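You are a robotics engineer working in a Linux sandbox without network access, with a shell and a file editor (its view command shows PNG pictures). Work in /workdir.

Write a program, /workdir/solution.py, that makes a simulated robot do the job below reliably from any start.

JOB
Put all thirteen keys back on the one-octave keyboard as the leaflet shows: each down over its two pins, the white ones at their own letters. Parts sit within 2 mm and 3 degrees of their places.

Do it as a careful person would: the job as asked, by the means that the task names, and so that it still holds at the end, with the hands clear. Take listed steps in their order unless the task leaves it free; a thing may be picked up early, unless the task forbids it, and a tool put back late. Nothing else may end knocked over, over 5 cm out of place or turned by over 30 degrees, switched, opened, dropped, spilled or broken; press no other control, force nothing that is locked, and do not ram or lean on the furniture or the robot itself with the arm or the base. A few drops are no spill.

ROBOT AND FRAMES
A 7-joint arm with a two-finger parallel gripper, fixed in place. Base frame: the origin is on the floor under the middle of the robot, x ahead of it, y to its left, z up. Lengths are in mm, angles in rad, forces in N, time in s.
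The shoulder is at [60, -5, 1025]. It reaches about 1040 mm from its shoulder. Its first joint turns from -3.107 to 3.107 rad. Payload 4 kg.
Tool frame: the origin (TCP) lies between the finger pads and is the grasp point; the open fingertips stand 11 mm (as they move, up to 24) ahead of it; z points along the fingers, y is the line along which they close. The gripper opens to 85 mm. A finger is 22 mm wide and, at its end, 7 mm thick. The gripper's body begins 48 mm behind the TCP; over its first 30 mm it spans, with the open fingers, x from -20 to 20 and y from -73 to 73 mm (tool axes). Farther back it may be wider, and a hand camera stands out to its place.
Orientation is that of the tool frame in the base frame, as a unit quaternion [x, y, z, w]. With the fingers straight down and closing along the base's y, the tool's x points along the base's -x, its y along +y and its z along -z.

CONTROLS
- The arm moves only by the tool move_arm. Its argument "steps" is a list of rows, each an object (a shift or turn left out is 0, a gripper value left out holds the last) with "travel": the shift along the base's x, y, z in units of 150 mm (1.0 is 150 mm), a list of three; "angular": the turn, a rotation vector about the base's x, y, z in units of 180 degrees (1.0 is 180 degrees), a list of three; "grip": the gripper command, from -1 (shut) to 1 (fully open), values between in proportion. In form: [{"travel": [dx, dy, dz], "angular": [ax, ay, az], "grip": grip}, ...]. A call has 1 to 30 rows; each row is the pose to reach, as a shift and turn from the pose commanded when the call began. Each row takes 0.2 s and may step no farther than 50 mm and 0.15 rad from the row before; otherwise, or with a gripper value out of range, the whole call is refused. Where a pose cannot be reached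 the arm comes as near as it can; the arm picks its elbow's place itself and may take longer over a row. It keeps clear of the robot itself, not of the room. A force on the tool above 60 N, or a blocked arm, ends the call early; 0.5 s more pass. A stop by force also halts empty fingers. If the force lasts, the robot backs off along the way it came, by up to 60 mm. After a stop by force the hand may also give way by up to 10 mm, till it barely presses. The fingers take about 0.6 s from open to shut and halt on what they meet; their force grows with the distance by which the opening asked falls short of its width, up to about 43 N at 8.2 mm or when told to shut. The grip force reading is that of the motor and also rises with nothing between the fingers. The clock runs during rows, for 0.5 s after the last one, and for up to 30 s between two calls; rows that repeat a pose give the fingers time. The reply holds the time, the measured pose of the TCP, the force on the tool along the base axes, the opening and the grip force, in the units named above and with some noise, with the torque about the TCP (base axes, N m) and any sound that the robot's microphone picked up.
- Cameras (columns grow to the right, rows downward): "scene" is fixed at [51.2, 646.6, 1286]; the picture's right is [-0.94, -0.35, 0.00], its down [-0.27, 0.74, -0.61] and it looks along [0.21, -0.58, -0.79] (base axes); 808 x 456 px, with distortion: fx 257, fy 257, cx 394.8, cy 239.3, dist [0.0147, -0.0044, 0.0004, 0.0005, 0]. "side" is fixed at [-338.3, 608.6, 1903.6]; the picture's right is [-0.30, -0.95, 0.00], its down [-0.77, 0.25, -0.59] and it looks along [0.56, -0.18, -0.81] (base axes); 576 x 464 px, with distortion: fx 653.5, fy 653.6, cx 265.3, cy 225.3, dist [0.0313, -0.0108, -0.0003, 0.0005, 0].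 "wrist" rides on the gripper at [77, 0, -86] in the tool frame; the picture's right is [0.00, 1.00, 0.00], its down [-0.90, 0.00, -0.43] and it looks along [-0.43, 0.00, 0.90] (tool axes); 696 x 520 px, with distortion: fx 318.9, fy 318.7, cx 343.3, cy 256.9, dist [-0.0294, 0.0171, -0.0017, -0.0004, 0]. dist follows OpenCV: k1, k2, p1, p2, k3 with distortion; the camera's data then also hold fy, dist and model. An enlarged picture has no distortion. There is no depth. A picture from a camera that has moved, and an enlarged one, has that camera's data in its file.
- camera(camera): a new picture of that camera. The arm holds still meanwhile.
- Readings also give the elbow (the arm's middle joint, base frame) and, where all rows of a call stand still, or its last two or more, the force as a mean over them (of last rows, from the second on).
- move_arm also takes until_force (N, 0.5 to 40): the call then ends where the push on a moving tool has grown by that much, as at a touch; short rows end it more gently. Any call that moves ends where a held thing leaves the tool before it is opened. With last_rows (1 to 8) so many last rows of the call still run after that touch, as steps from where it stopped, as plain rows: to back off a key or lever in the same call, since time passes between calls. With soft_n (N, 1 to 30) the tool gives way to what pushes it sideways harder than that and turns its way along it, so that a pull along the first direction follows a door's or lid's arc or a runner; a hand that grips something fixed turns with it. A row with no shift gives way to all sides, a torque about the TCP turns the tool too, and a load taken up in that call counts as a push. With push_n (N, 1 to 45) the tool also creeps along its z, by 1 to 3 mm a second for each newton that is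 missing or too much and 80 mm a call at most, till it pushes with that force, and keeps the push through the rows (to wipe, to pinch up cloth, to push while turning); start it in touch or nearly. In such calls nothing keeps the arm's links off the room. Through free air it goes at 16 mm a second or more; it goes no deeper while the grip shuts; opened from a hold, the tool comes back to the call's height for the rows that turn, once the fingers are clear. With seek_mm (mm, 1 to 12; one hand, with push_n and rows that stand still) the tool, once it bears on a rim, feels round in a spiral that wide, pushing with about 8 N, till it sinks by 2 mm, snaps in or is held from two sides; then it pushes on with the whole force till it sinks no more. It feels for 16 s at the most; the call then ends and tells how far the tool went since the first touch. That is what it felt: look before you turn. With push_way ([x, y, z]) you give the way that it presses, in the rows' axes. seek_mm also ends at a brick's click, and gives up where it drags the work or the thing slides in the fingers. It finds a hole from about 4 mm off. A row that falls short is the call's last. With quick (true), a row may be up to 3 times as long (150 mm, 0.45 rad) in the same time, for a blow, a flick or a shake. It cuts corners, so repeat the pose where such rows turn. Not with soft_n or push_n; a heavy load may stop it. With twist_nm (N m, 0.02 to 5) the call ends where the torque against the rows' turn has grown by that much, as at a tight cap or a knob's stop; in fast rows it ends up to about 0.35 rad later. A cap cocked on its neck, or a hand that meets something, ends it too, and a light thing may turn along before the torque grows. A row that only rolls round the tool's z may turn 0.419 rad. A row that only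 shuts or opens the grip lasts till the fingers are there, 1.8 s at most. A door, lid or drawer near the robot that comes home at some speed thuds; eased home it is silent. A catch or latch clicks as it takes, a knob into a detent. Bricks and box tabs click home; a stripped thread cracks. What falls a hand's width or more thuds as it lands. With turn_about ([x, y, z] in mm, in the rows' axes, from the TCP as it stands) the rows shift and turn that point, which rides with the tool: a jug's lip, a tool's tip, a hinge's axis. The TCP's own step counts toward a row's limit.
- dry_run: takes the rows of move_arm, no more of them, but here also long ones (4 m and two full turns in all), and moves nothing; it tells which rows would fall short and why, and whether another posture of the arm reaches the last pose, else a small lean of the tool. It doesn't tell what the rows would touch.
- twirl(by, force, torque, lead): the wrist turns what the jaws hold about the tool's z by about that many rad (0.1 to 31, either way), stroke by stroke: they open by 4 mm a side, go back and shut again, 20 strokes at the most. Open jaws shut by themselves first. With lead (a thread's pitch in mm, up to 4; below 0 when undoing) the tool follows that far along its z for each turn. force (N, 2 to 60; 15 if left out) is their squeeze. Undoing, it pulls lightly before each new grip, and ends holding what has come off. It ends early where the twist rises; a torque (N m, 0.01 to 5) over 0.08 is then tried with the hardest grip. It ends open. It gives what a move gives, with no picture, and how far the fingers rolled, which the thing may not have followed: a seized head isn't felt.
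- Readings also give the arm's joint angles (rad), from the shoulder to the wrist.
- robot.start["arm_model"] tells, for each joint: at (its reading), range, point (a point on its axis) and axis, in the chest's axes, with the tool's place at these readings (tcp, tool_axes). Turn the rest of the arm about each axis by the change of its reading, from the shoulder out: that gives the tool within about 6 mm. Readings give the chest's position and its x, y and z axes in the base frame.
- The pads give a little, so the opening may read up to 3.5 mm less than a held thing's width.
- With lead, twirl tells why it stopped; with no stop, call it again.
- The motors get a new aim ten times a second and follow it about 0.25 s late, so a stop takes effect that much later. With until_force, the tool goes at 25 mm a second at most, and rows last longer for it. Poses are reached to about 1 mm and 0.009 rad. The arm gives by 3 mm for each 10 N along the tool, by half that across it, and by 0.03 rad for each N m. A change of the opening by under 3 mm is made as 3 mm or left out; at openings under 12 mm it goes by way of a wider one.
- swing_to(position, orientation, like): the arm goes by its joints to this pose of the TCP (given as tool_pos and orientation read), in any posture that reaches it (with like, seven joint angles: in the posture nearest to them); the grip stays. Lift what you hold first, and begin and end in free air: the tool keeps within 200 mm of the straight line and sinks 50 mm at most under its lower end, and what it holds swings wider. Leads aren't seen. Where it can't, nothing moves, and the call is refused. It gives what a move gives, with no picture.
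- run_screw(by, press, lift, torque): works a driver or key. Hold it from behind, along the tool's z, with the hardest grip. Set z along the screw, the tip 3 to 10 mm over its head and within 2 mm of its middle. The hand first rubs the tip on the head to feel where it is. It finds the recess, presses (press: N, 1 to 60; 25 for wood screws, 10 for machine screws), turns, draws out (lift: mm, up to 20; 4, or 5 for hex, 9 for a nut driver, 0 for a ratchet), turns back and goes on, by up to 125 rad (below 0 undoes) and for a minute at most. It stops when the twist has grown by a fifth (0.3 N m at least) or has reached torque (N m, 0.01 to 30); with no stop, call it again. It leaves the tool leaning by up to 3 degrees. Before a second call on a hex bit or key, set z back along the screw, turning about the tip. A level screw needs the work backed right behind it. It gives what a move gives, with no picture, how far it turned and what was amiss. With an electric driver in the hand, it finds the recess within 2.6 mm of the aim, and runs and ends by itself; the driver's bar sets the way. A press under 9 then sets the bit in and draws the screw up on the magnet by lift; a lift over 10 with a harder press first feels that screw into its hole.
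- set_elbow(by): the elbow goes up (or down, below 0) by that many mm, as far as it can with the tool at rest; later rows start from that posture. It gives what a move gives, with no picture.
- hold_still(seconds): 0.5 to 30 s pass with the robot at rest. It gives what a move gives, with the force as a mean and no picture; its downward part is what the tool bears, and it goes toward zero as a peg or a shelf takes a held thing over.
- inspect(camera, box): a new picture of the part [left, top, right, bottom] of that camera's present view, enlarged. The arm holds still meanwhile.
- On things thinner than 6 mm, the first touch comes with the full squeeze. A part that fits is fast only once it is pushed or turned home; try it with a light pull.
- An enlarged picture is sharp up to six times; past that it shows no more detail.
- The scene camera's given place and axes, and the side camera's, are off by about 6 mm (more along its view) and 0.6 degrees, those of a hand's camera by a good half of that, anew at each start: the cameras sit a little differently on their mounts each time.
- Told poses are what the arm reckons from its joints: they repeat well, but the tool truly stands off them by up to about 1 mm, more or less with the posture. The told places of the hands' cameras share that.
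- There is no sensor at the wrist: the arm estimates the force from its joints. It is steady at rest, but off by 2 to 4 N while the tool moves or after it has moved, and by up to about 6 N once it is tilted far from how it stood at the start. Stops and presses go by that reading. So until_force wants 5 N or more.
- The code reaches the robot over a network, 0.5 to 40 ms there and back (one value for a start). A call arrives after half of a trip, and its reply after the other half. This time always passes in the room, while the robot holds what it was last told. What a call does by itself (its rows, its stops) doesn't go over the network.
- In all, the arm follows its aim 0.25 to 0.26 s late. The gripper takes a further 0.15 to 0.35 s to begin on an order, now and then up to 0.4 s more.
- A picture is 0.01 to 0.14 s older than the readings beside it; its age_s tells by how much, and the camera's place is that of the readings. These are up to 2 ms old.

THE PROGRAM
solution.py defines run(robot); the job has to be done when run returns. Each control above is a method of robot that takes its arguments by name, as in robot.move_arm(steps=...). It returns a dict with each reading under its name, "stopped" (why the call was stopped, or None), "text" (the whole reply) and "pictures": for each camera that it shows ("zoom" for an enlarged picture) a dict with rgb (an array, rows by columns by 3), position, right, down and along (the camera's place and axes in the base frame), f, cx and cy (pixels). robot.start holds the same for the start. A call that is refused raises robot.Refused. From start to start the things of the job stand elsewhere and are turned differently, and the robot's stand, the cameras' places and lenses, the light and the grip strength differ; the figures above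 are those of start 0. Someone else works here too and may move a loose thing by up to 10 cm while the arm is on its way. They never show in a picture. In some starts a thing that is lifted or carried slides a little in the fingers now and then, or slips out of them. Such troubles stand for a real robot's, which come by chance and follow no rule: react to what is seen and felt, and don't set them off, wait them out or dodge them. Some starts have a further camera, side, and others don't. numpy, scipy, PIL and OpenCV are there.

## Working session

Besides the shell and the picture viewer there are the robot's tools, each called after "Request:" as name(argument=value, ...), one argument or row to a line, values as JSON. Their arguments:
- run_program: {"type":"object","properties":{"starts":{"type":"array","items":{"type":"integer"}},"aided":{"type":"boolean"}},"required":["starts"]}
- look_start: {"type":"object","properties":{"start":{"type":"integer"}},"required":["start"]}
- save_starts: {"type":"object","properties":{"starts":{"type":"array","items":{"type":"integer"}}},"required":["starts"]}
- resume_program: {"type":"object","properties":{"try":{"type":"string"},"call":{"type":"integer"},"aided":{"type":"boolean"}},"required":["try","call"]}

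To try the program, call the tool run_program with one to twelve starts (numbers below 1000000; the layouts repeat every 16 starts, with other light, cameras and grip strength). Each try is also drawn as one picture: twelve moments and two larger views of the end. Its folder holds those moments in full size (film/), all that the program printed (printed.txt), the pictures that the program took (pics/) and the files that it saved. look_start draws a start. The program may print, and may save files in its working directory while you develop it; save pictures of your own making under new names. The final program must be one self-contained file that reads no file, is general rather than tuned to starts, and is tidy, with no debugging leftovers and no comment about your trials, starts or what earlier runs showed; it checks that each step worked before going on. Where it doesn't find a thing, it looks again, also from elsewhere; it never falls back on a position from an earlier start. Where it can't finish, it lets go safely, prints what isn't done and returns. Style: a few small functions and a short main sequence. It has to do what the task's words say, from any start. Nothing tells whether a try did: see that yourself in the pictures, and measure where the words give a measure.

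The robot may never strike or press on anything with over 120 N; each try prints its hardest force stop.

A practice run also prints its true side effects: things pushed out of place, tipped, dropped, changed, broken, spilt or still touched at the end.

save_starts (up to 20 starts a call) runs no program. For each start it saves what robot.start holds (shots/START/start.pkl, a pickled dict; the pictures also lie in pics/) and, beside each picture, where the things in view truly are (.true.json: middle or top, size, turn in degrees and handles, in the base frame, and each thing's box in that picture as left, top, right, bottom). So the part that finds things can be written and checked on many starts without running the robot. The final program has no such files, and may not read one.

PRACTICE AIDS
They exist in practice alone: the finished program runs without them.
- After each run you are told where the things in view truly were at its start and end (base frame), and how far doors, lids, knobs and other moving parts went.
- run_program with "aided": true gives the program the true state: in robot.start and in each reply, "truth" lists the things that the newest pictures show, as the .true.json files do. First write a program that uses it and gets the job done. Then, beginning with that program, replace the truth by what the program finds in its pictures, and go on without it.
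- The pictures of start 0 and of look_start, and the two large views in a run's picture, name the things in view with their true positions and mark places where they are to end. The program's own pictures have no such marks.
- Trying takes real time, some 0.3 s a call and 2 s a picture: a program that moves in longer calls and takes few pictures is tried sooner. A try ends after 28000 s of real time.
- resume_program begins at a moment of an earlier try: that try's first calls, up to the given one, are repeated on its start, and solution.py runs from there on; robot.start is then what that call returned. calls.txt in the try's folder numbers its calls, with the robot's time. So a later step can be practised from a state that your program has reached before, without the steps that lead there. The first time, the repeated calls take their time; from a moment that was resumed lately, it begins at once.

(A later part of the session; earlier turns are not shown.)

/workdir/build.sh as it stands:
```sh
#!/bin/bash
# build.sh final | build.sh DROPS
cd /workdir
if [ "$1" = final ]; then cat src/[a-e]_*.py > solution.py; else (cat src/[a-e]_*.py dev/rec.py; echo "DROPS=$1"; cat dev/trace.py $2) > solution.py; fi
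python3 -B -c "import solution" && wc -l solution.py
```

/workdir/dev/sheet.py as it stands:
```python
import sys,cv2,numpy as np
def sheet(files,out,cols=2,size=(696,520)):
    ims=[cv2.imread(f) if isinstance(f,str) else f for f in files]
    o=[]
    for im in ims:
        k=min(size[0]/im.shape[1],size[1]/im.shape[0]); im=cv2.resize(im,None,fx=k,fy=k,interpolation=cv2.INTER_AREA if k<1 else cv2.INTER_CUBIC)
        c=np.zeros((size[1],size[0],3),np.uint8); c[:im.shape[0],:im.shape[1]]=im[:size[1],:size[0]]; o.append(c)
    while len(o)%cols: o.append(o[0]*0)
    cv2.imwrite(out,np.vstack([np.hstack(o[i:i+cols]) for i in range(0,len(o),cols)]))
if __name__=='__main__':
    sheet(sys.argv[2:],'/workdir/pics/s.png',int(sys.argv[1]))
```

```bash
cd /workdir && cat src/e_job.py
```

```text
# ---------------------------------------------------------------- handling a key

RELEASE = 4.0  # how much the fingers open to let go
ON_PINS = 9.0  # at this height over its seat a key has both pins in its holes


def quarter_turn(up):
    """The roll about a key's length that brings its top round to the face nearest that direction."""
    return np.pi / 2 * np.round(np.arctan2(up[0], up[2]) / (np.pi / 2))


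def grasp(key, roll, along, depth, slanted=False):
    """The tool pose that holds a key from the face at that roll, and the key's width there."""
    face = pose(turn=roll * Y)
    width, _, height = 2 * HALF[key.note] @ abs(face[:3, :3])
    tips = pose((0, along + 16 * (key.note in WHITES), height / 2 - min(depth, height - 2.5)))
    if slanted:
        tips = tips @ pose(7.8 * Z, -np.pi / 4 * X) @ pose(turn=np.pi * Z)
    return key.at @ face @ tips @ pose(tip_ahead(width) * Z) @ FROM_ABOVE, width


def slanted_grasp(key):
    """A key that is not upright is taken at a slant and stood on its head, and then taken at a slant from its top."""
    return grasp(key, 0 if key.stands else quarter_turn(key.at[2, :3]), 0, 20, slanted=True)


def plan_grasp(bench, key, attempt):
    """The tool pose, the key's width and the opening for a grasp that there is room for, here and at the seat."""
    arm, roll = bench.arm, quarter_turn(key.at[2, :3])
    depths = (11, 6.5, 5) if key.note in WHITES else (15, 8, 5)
    alongs = np.roll((0, 8, -8, 16, -20, HALF[key.note][1] / 2), -attempt)
    grasps = [] if key.stands else [grasp(key, roll, along, depth) for depth, along in product(depths, alongs)]
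    slanted, width = slanted_grasp(key)
    if key.stands or roll and arm.at_ease(slanted) and abs(slanted[2, 1]) < 0.15 and key.at[2, 3] < bench.mat + 18:
        grasps.insert(0, (slanted, width))

    def room(plan):
        tool, width, opening = plan
        at_seat = pose((ON_PINS - 1) * Z) @ bench.seat(key.note).at @ inv(key.at) @ tool
        crowded = key.note in WHITES and key.at[2, 2] > 0.8
        return min(bench.room(tool, opening), bench.room(at_seat, width + RELEASE) if crowded else 1, 1)

    plans = [(arm.leaned(tool), width, width + gap) for (tool, width), gap in product(grasps, (14, 6)) if tool[2, 2] < -0.5]
    if not plans:
        raise Trouble("it cannot be taken from above")
    return max(plans, key=room)


def approach(bench, key, attempt):
    """Hovers over a key until a close picture confirms what it is and how it lies."""
    arm = bench.arm
    for _ in range(3):
        bench.travel(plan_grasp(bench, key, attempt)[0] @ pose(-50 * Z), [key])
        notes = WHITES if key.note in WHITES and key.at[2, 2] > 0.8 else [key.note]
        seen = bench.recognise(arm.look(key.points), [Key(note, key.at) for note in notes])
        unmoved = hunt(partial(bench.measure, [key.view, seen.view]), [key, seen], 4)
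        flat = best(bench.laid_flat(seen.view, guess) for guess in (key, seen))
        seen = best([flat, unmoved, seen], margin=0.12)
        if seen.score < 0.45:
            raise Trouble("it is no longer where it was seen")
        if seen.note != key.note:
            bench.loose = [other for other in bench.loose if other.note != seen.note] + [seen]
            raise Trouble(f"the key taken for it is the {seen.note}")
        key, change = seen, abs(seen.points - key.points).max()
        if change < 5:
            break
    return key


def pick_up(bench, key, attempt):
    arm = bench.arm
    bench.loose.remove(key)
    bench.lost = Key(key.note, key.at)
    bench.lost = key = approach(bench, key, attempt)
    tool, width, opening = plan_grasp(bench, key, attempt)
    arm.grip(opening)
    if not (arm.move(tool @ pose(-28 * Z)) and arm.move(tool, 3, until_force=10)) and offset(tool, arm.tool)[2] < -3:
        raise Trouble("the fingers met something on the way down")
    arm.grip(0)
    # The pads centre the key and bring two of its faces in line with them.
    at = inv(arm.tool) @ key.at
    across = max((*at[:3, :3].T, *-at[:3, :3].T), key=lambda axis: axis[1])
    at = turn_about(20 * Z, swing(across, Y)) @ at
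    held = Key(key.note, arm.tool @ pose(-at[1, 3] * Y) @ at)
    if abs(arm.opening - width) > 3 or fit_key([arm.look(held.points)], held, 4, between_pads(at)).score < 0.35:
        raise Trouble("the fingers did not close on it as planned")
    arm.load, bench.lost = held.seen_from(arm.tool), None


def between_pads(at):
    """The freedom of a key at that pose in the tool frame: it may slide on the pads and turn between them."""
    across = abs(at[1, :3]) > 0.7
    return np.r_[np.where(across, 0.4, 6), np.where(across, 0.1, 0.004)]


def check_load(arm):
    """Measures how the key sits in the fingers, where it may have slid."""
    note, tool, at = arm.load.note, arm.tool, arm.load.at
    view = arm.look(apply(tool, arm.load.points))
    slides = [pose((shift, 0, 0)) @ turn_about(20 * Z, turn * Y) for shift, turn in product((0, -12, 12), (0, -0.25, 0.25))]
    key = best([fit_key([view], Key(note, tool @ slide @ at), 6, between_pads(at)) for slide in slides], margin=0.08)
    if key.score > 0.35:
        arm.load = key.seen_from(tool)
    return key.score > 0.35


def let_go(arm):
    arm.load = None
    arm.grip(arm.opening + RELEASE)
    arm.move(arm.leaned(arm.aim @ pose(-45 * Z)), 10)
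    arm.grip(WIDE_OPEN)


def set_down(bench):
    """Puts the held key on a free place of the mat, a step nearer to lying upright."""
    arm, note = bench.arm, bench.arm.load.note
    roll, slanted = quarter_turn(-arm.load.at[2, :3]), arm.load.at[2, 1] < -0.55

    def merit(key):
        tools = [arm.holding_at(key.at), slanted_grasp(key)[0]][:2 if roll else 1]
        if not all(map(arm.at_ease, tools)):
            return -100
        room = distances(key.points, bench.solids(key.at, pins=True)[1:]).min()
        return min(room, 25, *(bench.room(pose(10 * Z) @ tool, 45) for tool in tools)) + min(room, 40) / 10

    key = max(bench.places(note, pose(turn=np.pi / 2 * X if roll and slanted else -roll * Y)), key=merit)
    bench.travel(arm.holding_at(pose(35 * Z) @ key.at))
    check_load(arm)
    arm.move(arm.leaned(arm.holding_at(pose(-0.5 * Z) @ key.at)), 2.5, until_force=8)
    key = Key(note, arm.tool @ arm.load.at)
    let_go(arm)
    key.view = arm.look(key.points)
    bench.loose.append(key)


def lower_onto_pins(bench, note):
    arm = bench.arm
    clear_of_neighbour = 0.4 * X * (note in WHITES)
    for nudge in (0 * X, 0 * X, 0.8 * X, -0.8 * X, 1.2 * Y, -1.2 * Y):
        # Held here, both ends of the key stand out against the keyboard.
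        bench.travel(arm.holding_at(bench.seat(note).at @ pose((0, 14, 42))))
        if not bench.chassis_in_place(arm.look()):
            continue
        if not check_load(arm):
            raise Trouble("it cannot be made out in the fingers")
        home = arm.holding_at(bench.seat(note).at @ pose(clear_of_neighbour + nudge))
        free = [h for h in np.arange(0.5, ON_PINS - 0.5, 0.5) if bench.room(pose(h * Z) @ home, arm.opening + RELEASE / 2) > 0.3]
        if not free or not arm.reaches(home):
            raise Trouble("it has to be gripped anew")
        with suppress(Trouble):  # a key that slips out here may still land on its pins
            if arm.move(pose(22 * Z) @ home, 5, until_force=10):
                arm.move(pose(free[0] * Z) @ home, 2, until_force=10)
        if arm.tool[2, 3] - home[2, 3] < ON_PINS or arm.opening < 6:
            bench.lost = bench.seat(note)
            return let_go(arm)
    raise Trouble("it does not go onto its pins")


def press_home(bench, note):
    """Presses a key down; true if its top is then felt at the right height."""
    arm = bench.arm
    spots = [grasp(bench.seat(note), 0, along, 0)[0] for along in (-8, -56)]
    tool = max(spots, key=lambda spot: min(bench.room(pose(3 * Z) @ spot, 0), 2))
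    bench.travel(pose(35 * Z) @ tool)
    arm.grip(0)
    arm.move(arm.leaned(pose(-8 * Z) @ tool), 2, until_force=8)
    height = arm.tool[2, 3] - tool[2, 3]
    arm.move(arm.leaned(pose(45 * Z) @ tool))
    arm.grip(WIDE_OPEN)
    return abs(height) < 1.5


def look_at_seat(bench, note):
    """Whether a key is seen over its seat, and whether all the way down."""
    seat = bench.seat(note)
    others = moved(MARKS.solids, bench.chassis) + [s for one in bench.seated if one != note for s in bench.seat(one).solids]
    key = fit_key([bench.arm.look(seat.points)], seat, 2.5, (0.2, 0.2, 3, 0.03, 0.01, 0.005), others)
    there = key.score > 0.45
    return there, there and abs(key.points - seat.points).max() < 1.8


def view_keyboard(bench, note):
    """A picture of the whole keyboard that shows that note's key from aside."""
    for _ in range(3):
        bench.travel(bench.over_keyboard(-65 * np.sign(TAIL_X[note])))
        view = bench.arm.look()
        if bench.chassis_in_place(view):
            return view
    raise Trouble("the keyboard cannot be made out")


def is_seated(bench, note):
    view_keyboard(bench, note)
    there, down = look_at_seat(bench, note)
    return down or there and press_home(bench, note)


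def free_the_hand(bench):
    """Sets down what is held, or notes where it fell, and backs away with open fingers."""
    arm = bench.arm
    if arm.load and arm.opening > 6:
        with suppress(Trouble):
            return set_down(bench)
    if arm.load:
        bench.lost, arm.load = Key(arm.load.note, arm.tool @ arm.load.at), None
        if arm.opening > 6:
            arm.move(pose((bench.mat - arm.tool[2, 3]) * Z) @ arm.aim, 3, until_force=8)
    let_go(arm)


# ---------------------------------------------------------------- the job

def fit_one(bench, note, attempt):
    """Takes a key for that note a step on: nearer to upright, or into its seat."""
    arm = bench.arm
    if arm.contorted:
        arm.unwind()
    pick_up(bench, bench.find(note), attempt)
    if arm.load.at[2, 2] > -0.85:
        return set_down(bench)
    lower_onto_pins(bench, note)
    if not is_seated(bench, note):
        raise Trouble("it did not come down in its seat")
    bench.seated.append(note)
    bench.earlier, bench.lost = view_keyboard(bench, note), None


def put_back(bench, note):
    """Works on one note until its key is seen in its seat."""
    setbacks = 0
    for _ in range(16):
        if note in bench.seated:
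            return
        try:
            fit_one(bench, note, attempt=setbacks)
        except Trouble as trouble:
            print(f"{note}: {trouble}")
            setbacks += 1
            free_the_hand(bench)
            if isinstance(trouble, Missing):
                return


def get_bearings(bench):
    bench.arm.unwind()
    for _ in range(3):
        bench.find_chassis(bench.arm.robot.start["pictures"].values())
        if bench.calibrate():
            return bench.survey()
    raise Trouble("the pictures of the chassis do not agree")


def look_it_over(bench):
    """Checks that each key is still in its seat, and takes the hand away."""
    bench.seated = [note for note in NOTES if note in bench.seated and is_seated(bench, note)]
    bench.travel(bench.arm.over(bench.chassis[:3, 3], 300))


def run(robot):
    bench = Bench(Arm(robot))
    try:
        get_bearings(bench)
        for _ in range(2):
            for note in 2 * WHITES + BLACKS:
                put_back(bench, note)
            look_it_over(bench)
            if not bench.to_do:
                break
    except (Trouble, robot.Refused) as trouble:
        print(f"Stopped: {trouble}")
        free_the_hand(bench)
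    print(f"Not done: {', '.join(bench.to_do)}" if bench.to_do else "All thirteen keys are in their seats.")
```

```bash
cd /workdir && ./build.sh 0.35 && cat dev/odd.py && cat dev/rec.py
```

```text
1301 solution.py
import sys,re,glob
def nums(s): return [float(x) for x in re.findall(r'-?\d+\.\d*(?:e-?\d+)?',s)]
for d in sorted(glob.glob('/workdir/runs/'+sys.argv[1])):
    print('==',d.split('/')[-1]); lo={}
    for l in open(d+'/log.txt'):
        l=l.rstrip(); b=l[l.index(']')+1:].strip(); w=b.split()[0]; n=nums(b); show=True
        if w in('sight','recognise','let','mount'): show=b.startswith('mount False')
        elif w=='rms': show=n[0]>.5; lo['rms']=n[0]
        elif w in('add','hover'): show=n[0]<.65; lo[w]=min(lo.get(w,1),n[0])
        elif w=='picked': show=n[2]<.6; lo[w]=min(lo.get(w,1),n[2]); lo['grip']=n[1]
        elif w=='chassis': show='False' in b or max(map(abs,n[1:]))>1; lo[w]=min(lo.get(w,1),n[0])
        elif w=='held': show=n[0]<.6 or max(map(abs,n[1:]))>3; lo[w]=min(lo.get(w,1),n[0])
        elif w=='placed': show='False' in b or n[0]<.58; lo[w]=min(lo.get(w,1),n[0])
        elif w=='hunt': show=n[0]>.45 or ' 96 ' in b
        elif w=='#': l=l[:75]
        if 'injected drop' in b: show=False
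        if show: print(re.sub(' +',' ',l).replace(' yaw ',' y').replace(' pitch ',' p').replace(' roll ',' r')[:100])
    print('  min',lo)


# ---- development recorder
import pickle as _pickle
np.set_printoptions(precision=2,suppress=True,linewidth=200)
class _Rec:
    def __init__(s,r):
        s._r=r; s.start=r.start; s.Refused=r.Refused; s.n=0; s.truth=None; s.f=open('rec.pkl','wb'); s._put('start',{},r.start)
    def _put(s,name,kw,out):
        o=dict(out); o['pictures']={c:dict(p,rgb=cv2.imencode('.png',np.ascontiguousarray(p['rgb']))[1]) for c,p in out.get('pictures',{}).items()}
        _pickle.dump((name,kw,o),s.f); s.f.flush()
    def note(s,**kw): s._put('note',kw,{})
    def __getattr__(s,name):
        def call(**kw):
            out=getattr(s._r,name)(**kw); s.n+=1; s.truth=out.get('truth'); s._put(name,kw,out)
            extra=[l for l in out['text'].split('\n') if l.split(':')[0] not in ('clock','tool_pos','orientation','ft_force','moment','gripper_width','finger_force','joint angles','elbow',"joints allow a turn about the tool's z of",'chest position','chest axes')]
            extra=[l for l in extra if 'mean' not in l]
            if name!='inspect' and (extra or out['stopped']): say('   #',name,extra or out['stopped'])
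            return out
        return call
def say(*a):
    with open('log.txt','a') as f: print(f'[{REC.n}]',*a,file=f)
_run=run
def run(robot):
    global REC
    REC=_Rec(robot); _run(REC)
```

Request:
run_program(
  starts=[7003,7020,7037,7054],
  aided=true,
)

```text
start 7003: the program ran to its end; ended at 1429 s after 973 calls; force stops 0; side effects: none; picture: runs/020_start7003/film.png
truly, at the start (base frame, mm): keyboard chassis middle [390.0, 350.0, 764.0], turned 20.0 degrees; white key middle [522.0, 167.0, 755.0], turned -45.0 degrees; white key middle [209.0, 479.0, 755.0], turned -45.0 degrees; white key middle [595.0, 20.0, 754.0], turned -128.0 degrees; white key middle [136.0, 553.0, 755.0], turned -45.0 degrees; white key middle [246.0, 443.0, 755.0], turned -45.0 degrees; white key middle [559.0, 130.0, 755.0], turned -45.0 degrees; white key middle [173.0, 516.0, 755.0], turned -45.0 degrees; white key middle [485.0, 204.0, 755.0], turned -45.0 degrees; black key middle [234.0, 647.0, 761.0], turned -21.0 degrees; black key middle [308.0, 591.0, 761.0], turned -45.0 degrees; black key middle [351.0, 549.0, 761.0], turned -45.0 degrees; black key middle [602.0, 298.0, 761.0], turned -45.0 degrees; black key middle [648.0, 252.0, 761.0], turned -45.0 degrees; work mat middle [412.0, 369.0, 743.0], turned -45.0 degrees; leaflet middle [603.0, 604.0, 873.0], turned -37.0 degrees
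truly, at the end (base frame, mm): keyboard chassis middle [390.0, 350.0, 764.0], turned 20.0 degrees; white key middle [319.0, 304.0, 775.0], turned 20.0 degrees; white key middle [342.0, 313.0, 775.0], turned 21.0 degrees; white key middle [406.0, 520.0, 816.0], turned 73.0 degrees; white key middle [385.0, 328.0, 775.0], turned 20.0 degrees; white key middle [407.0, 337.0, 775.0], turned 20.0 degrees; white key middle [429.0, 345.0, 775.0], turned 20.0 degrees; white key middle [452.0, 354.0, 775.0], turned 21.0 degrees; white key middle [474.0, 362.0, 775.0], turned 21.0 degrees; black key middle [435.0, 375.0, 781.0], turned 21.0 degrees; black key middle [410.0, 366.0, 781.0], turned 20.0 degrees; black key middle [385.0, 356.0, 781.0], turned 20.0 degrees; black key middle [319.0, 332.0, 781.0], turned 20.0 degrees; black key middle [346.0, 342.0, 781.0], turned 21.0 degrees; work mat middle [412.0, 369.0, 743.0], turned -45.0 degrees; leaflet middle [603.0, 604.0, 873.0], turned -37.0 degrees
D: injected drop
E: injected drop
E: the fingers did not close on it as planned
E: it is no longer where it was seen
E: no key for it is to be seen
E: no key for it is to be seen
E: it is no longer where it was seen
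E: the arm was held up on its way
E: no key for it is to be seen
E: no key for it is to be seen
Not done: E

start 7020: the program ran to its end; ended at 2521 s after 1763 calls; force stops 0; side effects: none; picture: runs/020_start7020/film.png
truly, at the start (base frame, mm): keyboard chassis middle [519.0, 416.0, 764.0], turned -45.0 degrees; white key middle [617.0, 201.0, 755.0], turned -45.0 degrees; white key middle [304.0, 512.0, 755.0], turned -45.0 degrees; white key middle [691.0, 128.0, 755.0], turned -45.0 degrees; white key middle [202.0, 600.0, 755.0], turned 133.0 degrees; white key middle [341.0, 476.0, 755.0], turned -45.0 degrees; white key middle [654.0, 164.0, 755.0], turned -45.0 degrees; white key middle [267.0, 549.0, 755.0], turned -45.0 degrees; white key middle [580.0, 238.0, 755.0], turned -45.0 degrees; black key middle [360.0, 667.0, 761.0], turned -45.0 degrees; black key middle [402.0, 624.0, 761.0], turned -45.0 degrees; black key middle [445.0, 582.0, 761.0], turned -45.0 degrees; black key middle [697.0, 332.0, 761.0], turned -45.0 degrees; black key middle [743.0, 286.0, 761.0], turned -45.0 degrees; work mat middle [506.0, 403.0, 743.0], turned -45.0 degrees
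truly, at the end (base frame, mm): keyboard chassis middle [520.0, 415.0, 764.0], turned -45.0 degrees; white key middle [449.0, 461.0, 775.0], turned -45.0 degrees; white key middle [466.0, 444.0, 775.0], turned -45.0 degrees; white key middle [483.0, 427.0, 775.0], turned -45.0 degrees; white key middle [498.0, 410.0, 775.0], turned -45.0 degrees; white key middle [423.0, 444.0, 793.0], turned -34.0 degrees; white key middle [532.0, 377.0, 775.0], turned -45.0 degrees; white key middle [549.0, 361.0, 775.0], turned -45.0 degrees; white key middle [566.0, 344.0, 775.0], turned -45.0 degrees; black key middle [271.0, 564.0, 761.0], turned -162.0 degrees; black key middle [494.0, 452.0, 781.0], turned -45.0 degrees; black key middle [538.0, 404.0, 785.0], turned -39.0 degrees; black key middle [474.0, 472.0, 781.0], turned -45.0 degrees; black key middle [524.0, 423.0, 781.0], turned -45.0 degrees; work mat middle [507.0, 402.0, 743.0], turned -45.0 degrees; leaflet middle [711.0, 663.0, 873.0], turned -38.0 degrees
on the way down
G#: the fingers met something on the way down
G#: the fingers met something on the way down
A#: the fingers met something on the way down
A#: the fingers met something on the way down
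A#: the fingers met something on the way down
A#: the fingers met something on the way down
A#: the fingers met something on the way down
A#: the fingers met something on the way down
A#: the fingers met something on the way down
A#: the fingers met something on the way down
A#: the fingers met something on the way down
A#: the fingers met something on the way down
A#: the fingers met something on the way down
A#: the fingers met something on the way down
A#: the fingers met something on the way down
A#: the fingers met something on the way down
A#: the fingers met something on the way down
A#: the fingers met something on the way down
C: no key for it is to be seen
G: no key for it is to be seen
C: it is no longer where it was seen
C: no key for it is to be seen
G: no key for it is to be seen
G#: the fingers met something on the way down
G#: the fingers met something on the way down
G#: the fingers met something on the way down
G#: the fingers met something on the way down
G#: the fingers met something on the way down
G#: the fingers met something on the way down
G#: the fingers met something on the way down
G#: the fingers met something on the way down
G#: the fingers met something on the way down
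G#: the fingers met something on the way down
G#: the fingers met something on the way down
G#: the fingers met something on the way down
G#: the fingers met something on the way down
G#: the fingers met something on the way down
G#: the fingers met something on the way down
G#: the fingers met something on the way down
A#: the fingers met something on the way down
A#: the fingers met something on the way down
A#: the fingers met something on the way down
A#: the fingers met something on the way down
A#: the fingers met something on the way down
A#: the fingers met something on the way down
A#: the fingers met something on the way down
A#: the fingers met something on the way down
A#: the fingers met something on the way down
A#: the fingers met something on the way down
A#: the fingers met something on the way down
A#: the fingers met something on the way down
A#: the fingers met something on the way down
A#: the fingers met something on the way down
A#: the fingers met something on the way down
A#: the fingers met something on the way down
Not done: C, G, G#, A#

start 7037: the program ran to its end; ended at 3830 s after 2814 calls; force stops 0; side effects: none; picture: runs/020_start7037/film.png
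truly, at the start (base frame, mm): keyboard chassis middle [378.0, 346.0, 764.0], turned -45.0 degrees; white key middle [477.0, 131.0, 755.0], turned -45.0 degrees; white key middle [163.0, 443.0, 755.0], turned -45.0 degrees; white key middle [564.0, 4.0, 754.0], turned -138.0 degrees; white key middle [89.0, 516.0, 755.0], turned -45.0 degrees; white key middle [200.0, 406.0, 755.0], turned -45.0 degrees; white key middle [514.0, 95.0, 755.0], turned -45.0 degrees; white key middle [126.0, 479.0, 755.0], turned -45.0 degrees; white key middle [440.0, 168.0, 755.0], turned -45.0 degrees; black key middle [219.0, 597.0, 761.0], turned -45.0 degrees; black key middle [262.0, 555.0, 761.0], turned -45.0 degrees; black key middle [304.0, 513.0, 761.0], turned -45.0 degrees; black key middle [556.0, 262.0, 761.0], turned -45.0 degrees; black key middle [602.0, 217.0, 761.0], turned -45.0 degrees; work mat middle [366.0, 333.0, 743.0], turned -45.0 degrees
truly, at the end (base frame, mm): keyboard chassis middle [378.0, 345.0, 764.0], turned -45.0 degrees; white key middle [308.0, 391.0, 775.0], turned -45.0 degrees; white key middle [325.0, 374.0, 775.0], turned -45.0 degrees; white key middle [341.0, 357.0, 775.0], turned -45.0 degrees; white key middle [357.0, 341.0, 775.0], turned -45.0 degrees; white key middle [374.0, 324.0, 775.0], turned -45.0 degrees; white key middle [532.0, 159.0, 755.0], turned 63.0 degrees; white key middle [407.0, 291.0, 775.0], turned -45.0 degrees; white key middle [423.0, 274.0, 775.0], turned -45.0 degrees; black key middle [419.0, 314.0, 781.0], turned -45.0 degrees; black key middle [382.0, 353.0, 781.0], turned -45.0 degrees; black key middle [353.0, 382.0, 781.0], turned -45.0 degrees; black key middle [333.0, 402.0, 781.0], turned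 -46.0 degrees; black key middle [401.0, 334.0, 781.0], turned -46.0 degrees; work mat middle [366.0, 333.0, 743.0], turned -45.0 degrees; leaflet middle [614.0, 505.0, 873.0], turned -44.0 degrees
E: injected drop
F: injected drop
G: the fingers did not close on it as planned
G: it is no longer where it was seen
G: injected drop
A: injected drop
A: no key for it is to be seen
high C: it has to be gripped anew
high C: it has to be gripped anew
high C: it has to be gripped anew
high C: it has to be gripped anew
high C: it has to be gripped anew
high C: it has to be gripped anew
high C: it has to be gripped anew
high C: it has to be gripped anew
high C: it has to be gripped anew
high C: it has to be gripped anew
high C: it has to be gripped anew
high C: it has to be gripped anew
high C: it has to be gripped anew
high C: it has to be gripped anew
high C: it has to be gripped anew
high C: it has to be gripped anew
A: no key for it is to be seen
high C: it has to be gripped anew
high C: it has to be gripped anew
high C: it has to be gripped anew
high C: it has to be gripped anew
high C: it has to be gripped anew
high C: it has to be gripped anew
high C: it has to be gripped anew
high C: it has to be gripped anew
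high C: it has to be gripped anew
high C: it has to be gripped anew
high C: it has to be gripped anew
high C: it has to be gripped anew
high C: it has to be gripped anew
high C: it has to be gripped anew
high C: it has to be gripped anew
high C: it has to be gripped anew
D#: injected drop
D#: the arm was held up on its way
D#: the arm was held up on its way
A#: injected drop
A: it has to be gripped anew
A: it has to be gripped anew
A: it has to be gripped anew
A: it has to be gripped anew
A: it has to be gripped anew
A: it has to be gripped anew
A: it has to be gripped anew
A: it has to be gripped anew
A: it has to be gripped anew
A: it has to be gripped anew
A: it has to be gripped anew
A: it has to be gripped anew
A: it has to be gripped anew
A: it has to be gripped anew
A: it has to be gripped anew
A: it has to be gripped anew
A: it has to be gripped anew
A: it has to be gripped anew
A: it has to be gripped anew
A: it has to be gripped anew
A: it has to be gripped anew
A: it has to be gripped anew
A: it has to be gripped anew
A: it has to be gripped anew
A: it has to be gripped anew
A: it has to be gripped anew
A: it has to be gripped anew
A: it has to be gripped anew
A: it has to be gripped anew
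A: it has to be gripped anew
A: it has to be gripped anew
A: it has to be gripped anew
Not done: A

start 7054: the program ran to its end; ended at 779 s after 587 calls; force stops 0; side effects: none; picture: runs/020_start7054/film.png
truly, at the start (base frame, mm): keyboard chassis middle [358.0, 365.0, 764.0], turned 44.0 degrees; white key middle [522.0, 167.0, 755.0], turned -45.0 degrees; white key middle [209.0, 479.0, 755.0], turned -45.0 degrees; white key middle [633.0, 59.0, 754.0], turned -112.0 degrees; white key middle [103.0, 535.0, 755.0], turned 149.0 degrees; white key middle [246.0, 443.0, 755.0], turned -45.0 degrees; white key middle [559.0, 130.0, 755.0], turned -45.0 degrees; white key middle [173.0, 516.0, 755.0], turned -45.0 degrees; white key middle [485.0, 204.0, 755.0], turned -45.0 degrees; black key middle [227.0, 664.0, 761.0], turned 57.0 degrees; black key middle [308.0, 591.0, 761.0], turned -45.0 degrees; black key middle [351.0, 549.0, 761.0], turned -45.0 degrees; black key middle [562.0, 309.0, 761.0], turned -112.0 degrees; black key middle [648.0, 252.0, 761.0], turned -45.0 degrees; work mat middle [412.0, 369.0, 743.0], turned -45.0 degrees
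truly, at the end (base frame, mm): keyboard chassis middle [358.0, 365.0, 764.0], turned 44.0 degrees; white key middle [311.0, 294.0, 775.0], turned 44.0 degrees; white key middle [328.0, 311.0, 775.0], turned 44.0 degrees; white key middle [346.0, 327.0, 775.0], turned 45.0 degrees; white key middle [362.0, 344.0, 775.0], turned 44.0 degrees; white key middle [379.0, 360.0, 775.0], turned 45.0 degrees; white key middle [395.0, 377.0, 775.0], turned 44.0 degrees; white key middle [412.0, 393.0, 775.0], turned 45.0 degrees; white key middle [429.0, 410.0, 775.0], turned 44.0 degrees; black key middle [388.0, 406.0, 781.0], turned 44.0 degrees; black key middle [350.0, 368.0, 781.0], turned 44.0 degrees; black key middle [300.0, 320.0, 781.0], turned 45.0 degrees; black key middle [320.0, 340.0, 781.0], turned 45.0 degrees; black key middle [369.0, 387.0, 781.0], turned 44.0 degrees; work mat middle [412.0, 369.0, 743.0], turned -45.0 degrees; leaflet middle [631.0, 559.0, 873.0], turned -50.0 degrees
A: injected drop
high C: injected drop
All thirteen keys are in their seats.
```

```bash
cd /workdir && python3 dev/odd.py '020*7003' | head -70; cat dev/show.py
```

```text
== 020_start7003
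[3] UNWIND [ 0.28 0.47 -0.42 1.25 0.19 1.45 2.46] [ 0.64 0.43 0.2 1.05 -0.09 1.66 0.08]
[94] INJECT D 0.03
[122] SETDOWN D 0.00 [397.6 497.6 756.9] y100.4 p0.2 r-179.9 err 2 [ 0.71 0.95 -0.62 1.28 0.58 1.08 
[144] SETDOWN D 0.00 [408.7 213.4 816.1] y-31.5 p90.0 r65.5 err 1 [1.3 0.73 0.24 1.72 0.56 1.19 0.74
[166] SETDOWN D 0.00 [408. 505.7 755.9] y99.4 p0.1 r0.1 err 2 [ 2.04 1.13 1.07 1.82 -0.56 0.33 -0.81
[204] INJECT E 0.08
[233] SETDOWN E 0.00 [179.4 454.5 763.7] y108.6 p0.2 r-90.0 err 3 [ 1.18 0.63 -0.31 1.8 0.34 0.73 1.
[263] SETDOWN E 0.00 [407.9 515.5 753.9] y133.2 p-0.1 r90.0 err 1 [ 0.51 1.28 -1.34 1.19 1.22 1.47 2
[279] PRINT E: the fingers did not close on it as planned
[304] SETDOWN E 0.00 [405.4 514.7 817.9] y78.5 p89.7 r179.2 err 2 [ 0.17 0.76 -0.82 2.03 2.64 0.12 1
[309] PRINT E: it is no longer where it was seen
[314] UNWIND [ 2.06 1.28 1.5 1.31 2.56 -1.17 -1.11] [ 1.99 0.73 1.87 1.77 2.71 -0.86 -0.38]
[319] SEARCH KEYBOARD
[326] hunt 96 E -0.93 [328.9 381.1 792.1] y-159.7 p1.4 r-177.7 err 71 16.7s
[367] PRINT E: no key for it is to be seen
[373] UNWIND [ 1.94 0.99 1.83 1.32 1.93 -1.75 -2.37] [ 0.67 0.44 0.26 1.05 -0.11 1.67 0.09]
[503] SEARCH KEYBOARD
[550] PRINT E: no key for it is to be seen
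[737] SEARCH KEYBOARD
[744] hunt 96 E 0.37 [462.9 335.2 776.9] y-159.5 p0.0 r172.7 err 22 21.9s
[744] add E 0.37 [462.9 335.2 776.9] y-159.5 p0.0 r172.7 err 22
[747] PRINT E: it is no longer where it was seen
[753] SEARCH KEYBOARD
[760] hunt 96 E -1.19 [313. 340.1 797.4] y-159.1 p-1.9 r-141.4 err 41 23.5s
[804] # move_arm ["out of reach, approached as far as the arm can: row 8
[805] # move_arm ["out of reach, approached as far as the arm can: row 1
[808] UNWIND [ 1.47 -0.17 -0.25 2.11 -0.12 1.01 0.35] [ 0.67 0.43 0.25 1.06 -0.11 1.66 0.09]
[809] # move_arm ["out of reach, approached as far as the arm can: row 1
[812] UNWIND [ 1.04 -0.47 -0.24 2.14 -0.27 1.41 0.81] [ 0.67 0.44 0.25 1.05 -0.11 1.67 0.09]
[812] PRINT E: the arm was held up on its way
[815] SEARCH KEYBOARD
[822] hunt 96 E -0.53 [332.1 314. 797. ] y20.0 p-1.1 r-44.1 err 23 25.4s
[869] PRINT E: no key for it is to be seen
[872] SEARCH KEYBOARD
[879] hunt 96 E -1.09 [307.9 335.6 810.6] y20.6 p-0.2 r168.9 err 50 23.2s
[920] PRINT E: no key for it is to be seen
[972] PRINT Not done: E
  min {'rms': 0.18, 'add': 0.37, 'hover': 0.75, 'picked': 0.79, 'grip': 30.3, 'chassis': 0.79, 'held': 0.76, 'placed': 0.81}
from lib import *
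# usage: show.py cols run:call,call ...
ims=[]
for a in sys.argv[2:]:
    run,calls=a.split(':'); S={s['call']:s for s in shots(run)}
    for c in calls.split(','):
        s=S[min(S,key=lambda k:abs(k-int(c)))]; v=viewof(s); it=[]
        for k in ('seen','placed'):
            if k in s and s[k] is not None: it.append((SHAPE[s['note']],s[k]))
        v.rgb=255*(v.rgb/255)**0.7
        im=draw(v,it,1); cv2.putText(im,f"{run}:{s['call']}",(5,15),0,.5,(0,255,255),1); ims.append(im)
sheet(ims,'/workdir/pics/s.png',int(sys.argv[1]),(620,462))
```

View /workdir/runs/020_start7003/film.png

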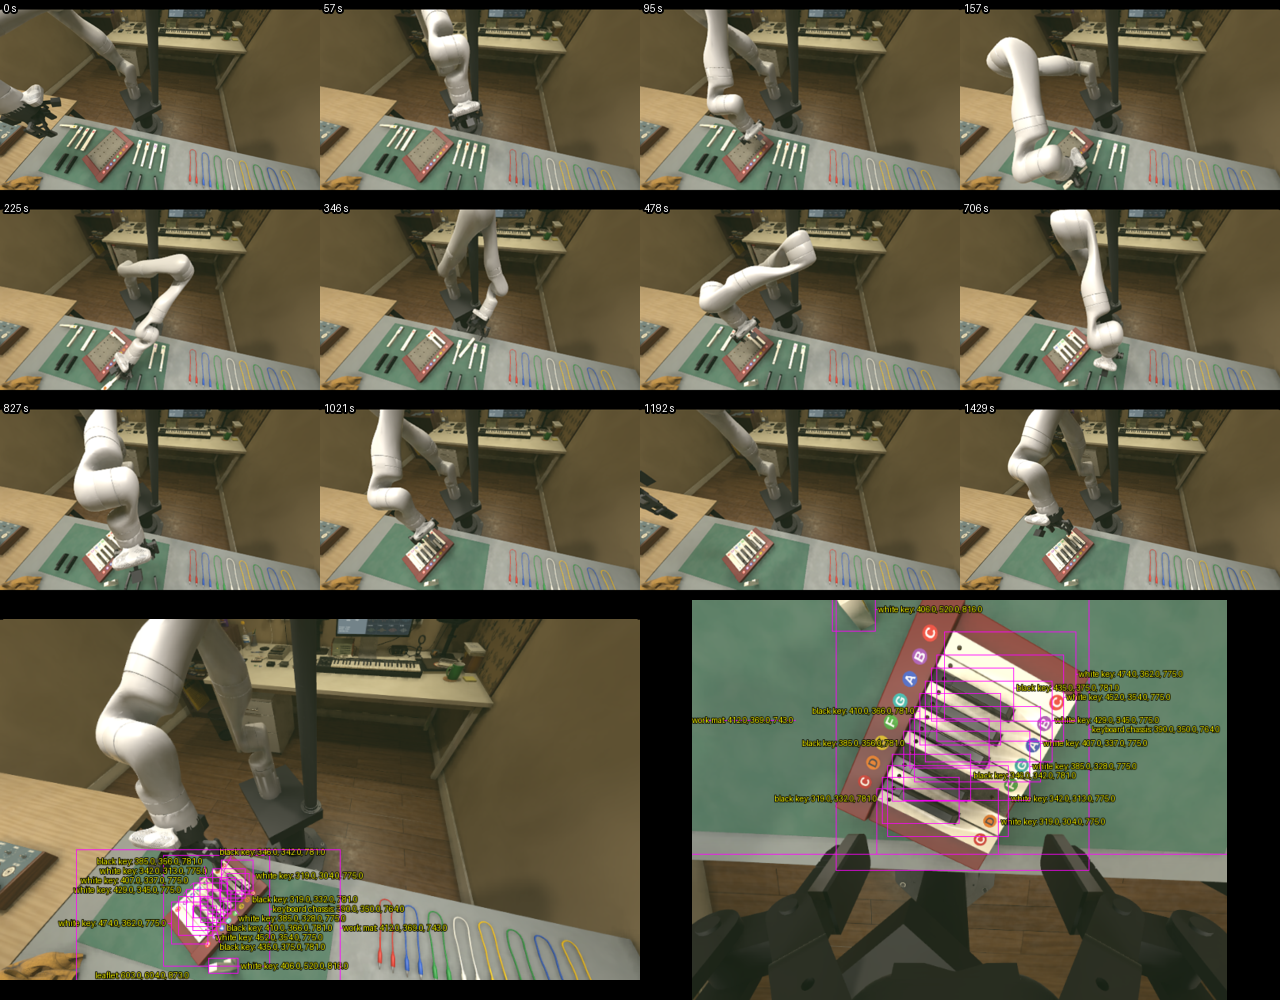

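```bash
cd /workdir && awk -F'[][]' '$2>=204 && $2<=319' runs/020_start7003/log.txt | cut -c1-170; cd dev; python3 show.py 3 020_start7003:268,278,304,307,308,309; cat lib.py
```

```text
[204] INJECT E 0.08
[205] PRINT E: injected drop
[212]   recognise 8 E 0.88 [567.7  56.2 758. ] yaw 92.6 pitch 3.7 roll -90.5 err 4
[212] add E 0.88 [567.7  56.2 758. ] yaw 92.6 pitch 3.7 roll -90.5 err 4
[215]   recognise 1 E 0.88 [567.4  56.2 758.5] yaw 92.5 pitch 3.9 roll -90.1 err 3
[215] hover E 0.88 [567.6  56.2 757.8] yaw 92.6 pitch 3.4 roll -90.1 err 4
[221] picked 17.9 30.6 0.87 [-0.35  1.02 -0.05  0.07  0.01 -2.55]
[227] held E True 0.78 [-0.77  0.82 -0.21  0.07  0.   -2.99]
[228]  let go [179.4 454.5 763.7] yaw 108.6 pitch 0.2 roll -90.0
[233] SETDOWN E 0.00 [179.4 454.5 763.7] yaw 108.6 pitch 0.2 roll -90.0 err 3 [ 1.18  0.63 -0.31  1.8   0.34  0.73  1.79]
[238]   recognise 1 E 0.88 [180.8 454.7 758.8] yaw 108.6 pitch 4.2 roll -89.8 err 3
[242]   recognise 1 E 0.76 [182.1 455.  758.2] yaw -71.3 pitch -3.9 roll -88.7 err 3
[246]   recognise 1 E 0.88 [181.3 454.9 758.7] yaw 108.7 pitch 4.2 roll -90.0 err 3
[246] hover E 0.80 [182.2 455.  753.3] yaw -71.4 pitch -0.2 roll 89.7 err 1
[252] picked 17.9 31.1 0.87 [-0.46  0.03 -0.2   0.16 -0.02 -0.1 ]
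[257] held E True 0.79 [-0.9   0.16 -0.13  0.11 -0.01  0.11]
[258]  let go [407.9 515.5 753.9] yaw 133.2 pitch -0.1 roll 90.0
[263] SETDOWN E 0.00 [407.9 515.5 753.9] yaw 133.2 pitch -0.1 roll 90.0 err 1 [ 0.51  1.28 -1.34  1.19  1.22  1.47  2.25]
[268]   recognise 1 E 0.88 [408.  515.5 753.5] yaw 133.1 pitch 0.2 roll 90.2 err 1
[273]   recognise 1 E 0.88 [408.3 515.4 757.2] yaw 133.0 pitch -4.4 roll -90.2 err 4
[273] hover E 0.83 [408.4 515.6 756.7] yaw 133.1 pitch -4.9 roll -89.4 err 5
[279] PRINT E: the fingers did not close on it as planned
[282] add E 0.83 [408.4 515.6 756.7] yaw 133.1 pitch -4.9 roll -89.4 err 5
[287]   recognise 1 E 0.88 [409.1 515.4 757.2] yaw 134.6 pitch -4.4 roll -89.4 err 4
[287] hover E 0.88 [409.1 515.4 757.2] yaw 134.6 pitch -4.4 roll -89.4 err 4
[293] picked 17.9 30.8 0.79 [-1.76  1.76 -0.38  0.38  0.    3.73]
[298] held E True 0.76 [ 2.04  1.12 -0.46  0.46  0.01 -0.84]
[299]  let go [405.4 514.7 817.9] yaw 78.5 pitch 89.7 roll 179.2
[304] SETDOWN E 0.00 [405.4 514.7 817.9] yaw 78.5 pitch 89.7 roll 179.2 err 2 [ 0.17  0.76 -0.82  2.03  2.64  0.12  1.22]
[309]   recognise 1 E 0.10 [401.4 503.5 816.7] yaw 110.3 pitch 88.6 roll 146.3 err 13
[309] PRINT E: it is no longer where it was seen
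[314] UNWIND [ 2.06  1.28  1.5   1.31  2.56 -1.17 -1.11] [ 1.99  0.73  1.87  1.77  2.71 -0.86 -0.38]
[318]   recognise 8 E 0.37 [653.9 453.7 754.6] yaw 52.9 pitch -0.5 roll -179.8 err 99
[319]   recognise 8 E 0.33 [610.  562.3 756.1] yaw 124.0 pitch -2.9 roll 19.9 err 99
[319] SEARCH KEYBOARD
import glob,json,pickle,sys,time
exec(''.join(open(f).read() for f in sorted(glob.glob('/workdir/src/[a-y]_*.py'))))
sys.path[:0]=['/workdir','/workdir/dev']
from sheet import sheet
np.set_printoptions(precision=2,suppress=True,linewidth=200)
def load(path):
    j=json.load(open(path[:-4]+'.json')); j['rgb']=cv2.imread(path)[...,::-1]; return j
def draw(view,items,k=2,gain=1):
    im=cv2.resize((view.rgb[...,::-1]*gain).clip(0,255).astype(np.uint8),None,fx=k,fy=k,interpolation=cv2.INTER_CUBIC)
    for it in items:
        shape,at=it[:2]; e=shape.edges; eye=apply(inv(at),view.at[:3,3]); s=unit(eye-e['at'])
        P=apply(at,e['at']+unit(np.cross(e['along'],s))*e['radius'][:,None])
        ok=view.shows(P,moved(shape.solids,at)+list(it[3] if len(it)>3 else []))&((e['faces']*s[:,None]).sum(2)>0.03).any(1)
        for u in view.pixels(P[ok]): cv2.circle(im,tuple(((u*k+(k-1)/2)*16).astype(int)),8*k,(255,0,255),-1,cv2.LINE_AA,4)
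        if len(it)>2: cv2.putText(im,it[2],tuple((view.pixels(at[:3,3])*k).astype(int)),0,.35*k,(0,255,255),1,cv2.LINE_AA)
    return im
def off(a,b): return offset(a,b)*[1,1,1,57.3,57.3,57.3]
def records(run):
    f=open(glob.glob(f'/workdir/runs/{run}/rec.pkl')[0],'rb'); out=[]
    while True:
        try: n,kw,o=pickle.load(f)
        except Exception: return out
        for p in o['pictures'].values(): p['rgb']=cv2.imdecode(p['rgb'],1)
        out.append((n,kw,o))
def toolof(st): return pose(st['tool_pos'],Rotation.from_quat(st['orientation']).as_rotvec())
def shots(run):
    out=[]; i=-1; mount=None; ch=None
    for n,kw,o in records(run):
        if n=='note':
            if 'mount' in kw: mount=kw['mount']; ch=kw['chassis']
            else: out[-1].update(kw)
            continue
        i+=1
        if 'tool_pos' in o: st=o
        if n=='start': mount=inv(toolof(st))@View(o['pictures']['wrist']).at if 'wrist' in o['pictures'] else None
        if n=='inspect': out.append(dict(pic=o['pictures']['zoom'],tool=toolof(st),w=st['gripper_width'],truth=o.get('truth'),call=i,mount=mount,ch=ch))
    return out
def viewof(s): return View(s['pic'],s['tool']@s['mount'],moved(gripper_solids(s['w']),s['tool']))
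def recal(S):
    ch=S[8]['ch']; M0=S[1]['mount']; sights=[]; own=[]
    for s in S[1:6]:
        v=viewof(s)
        rough,_=fit([v],OUTLINE,slide_onto(v,OUTLINE,ch),8,LEVEL)
        at,sc=fit([v],MARKS,slide_onto(v,MARKS,rough),3,(20,20,20,.1,.1,.1))
        sights.append((s['tool'],inv(v.at)@at)); own.append(View(s['pic'],M0))
    corners=oblong(-90,90,-60,70,30); pads=np.array([(8,45,6),(8,-45,6)])
    tips,score=fit(own,FINGERTIPS,np.eye(4),8,(8,8,8,1e-4,1e-4,.03))
    def poses(x): return M0@pose(x[:3],x[3:6]),ch@pose(x[6:9],x[9]*Z)
    def misfit(x):
        m,c=poses(x)
        return np.r_[np.ravel([apply(t@m@seen,corners)-apply(c,corners) for t,seen in sights]),650*(unit(apply(inv(m),pads))-unit(apply(inv(M0)@tips,pads))).ravel()]
    m,c=poses(least_squares(misfit,np.zeros(10)).x)
    for s in S[6:]:
        s['mount']=m; s['ch']=c
        if 'state' in s: s['state']['chassis']=c
    return S
def benchof(s):
    b=Bench.__new__(Bench); st=s['state']; b.chassis=st['chassis']; b.seated=st['seated']; b.loose=[Key(n,a) for n,a in st['loose']]; return b
```

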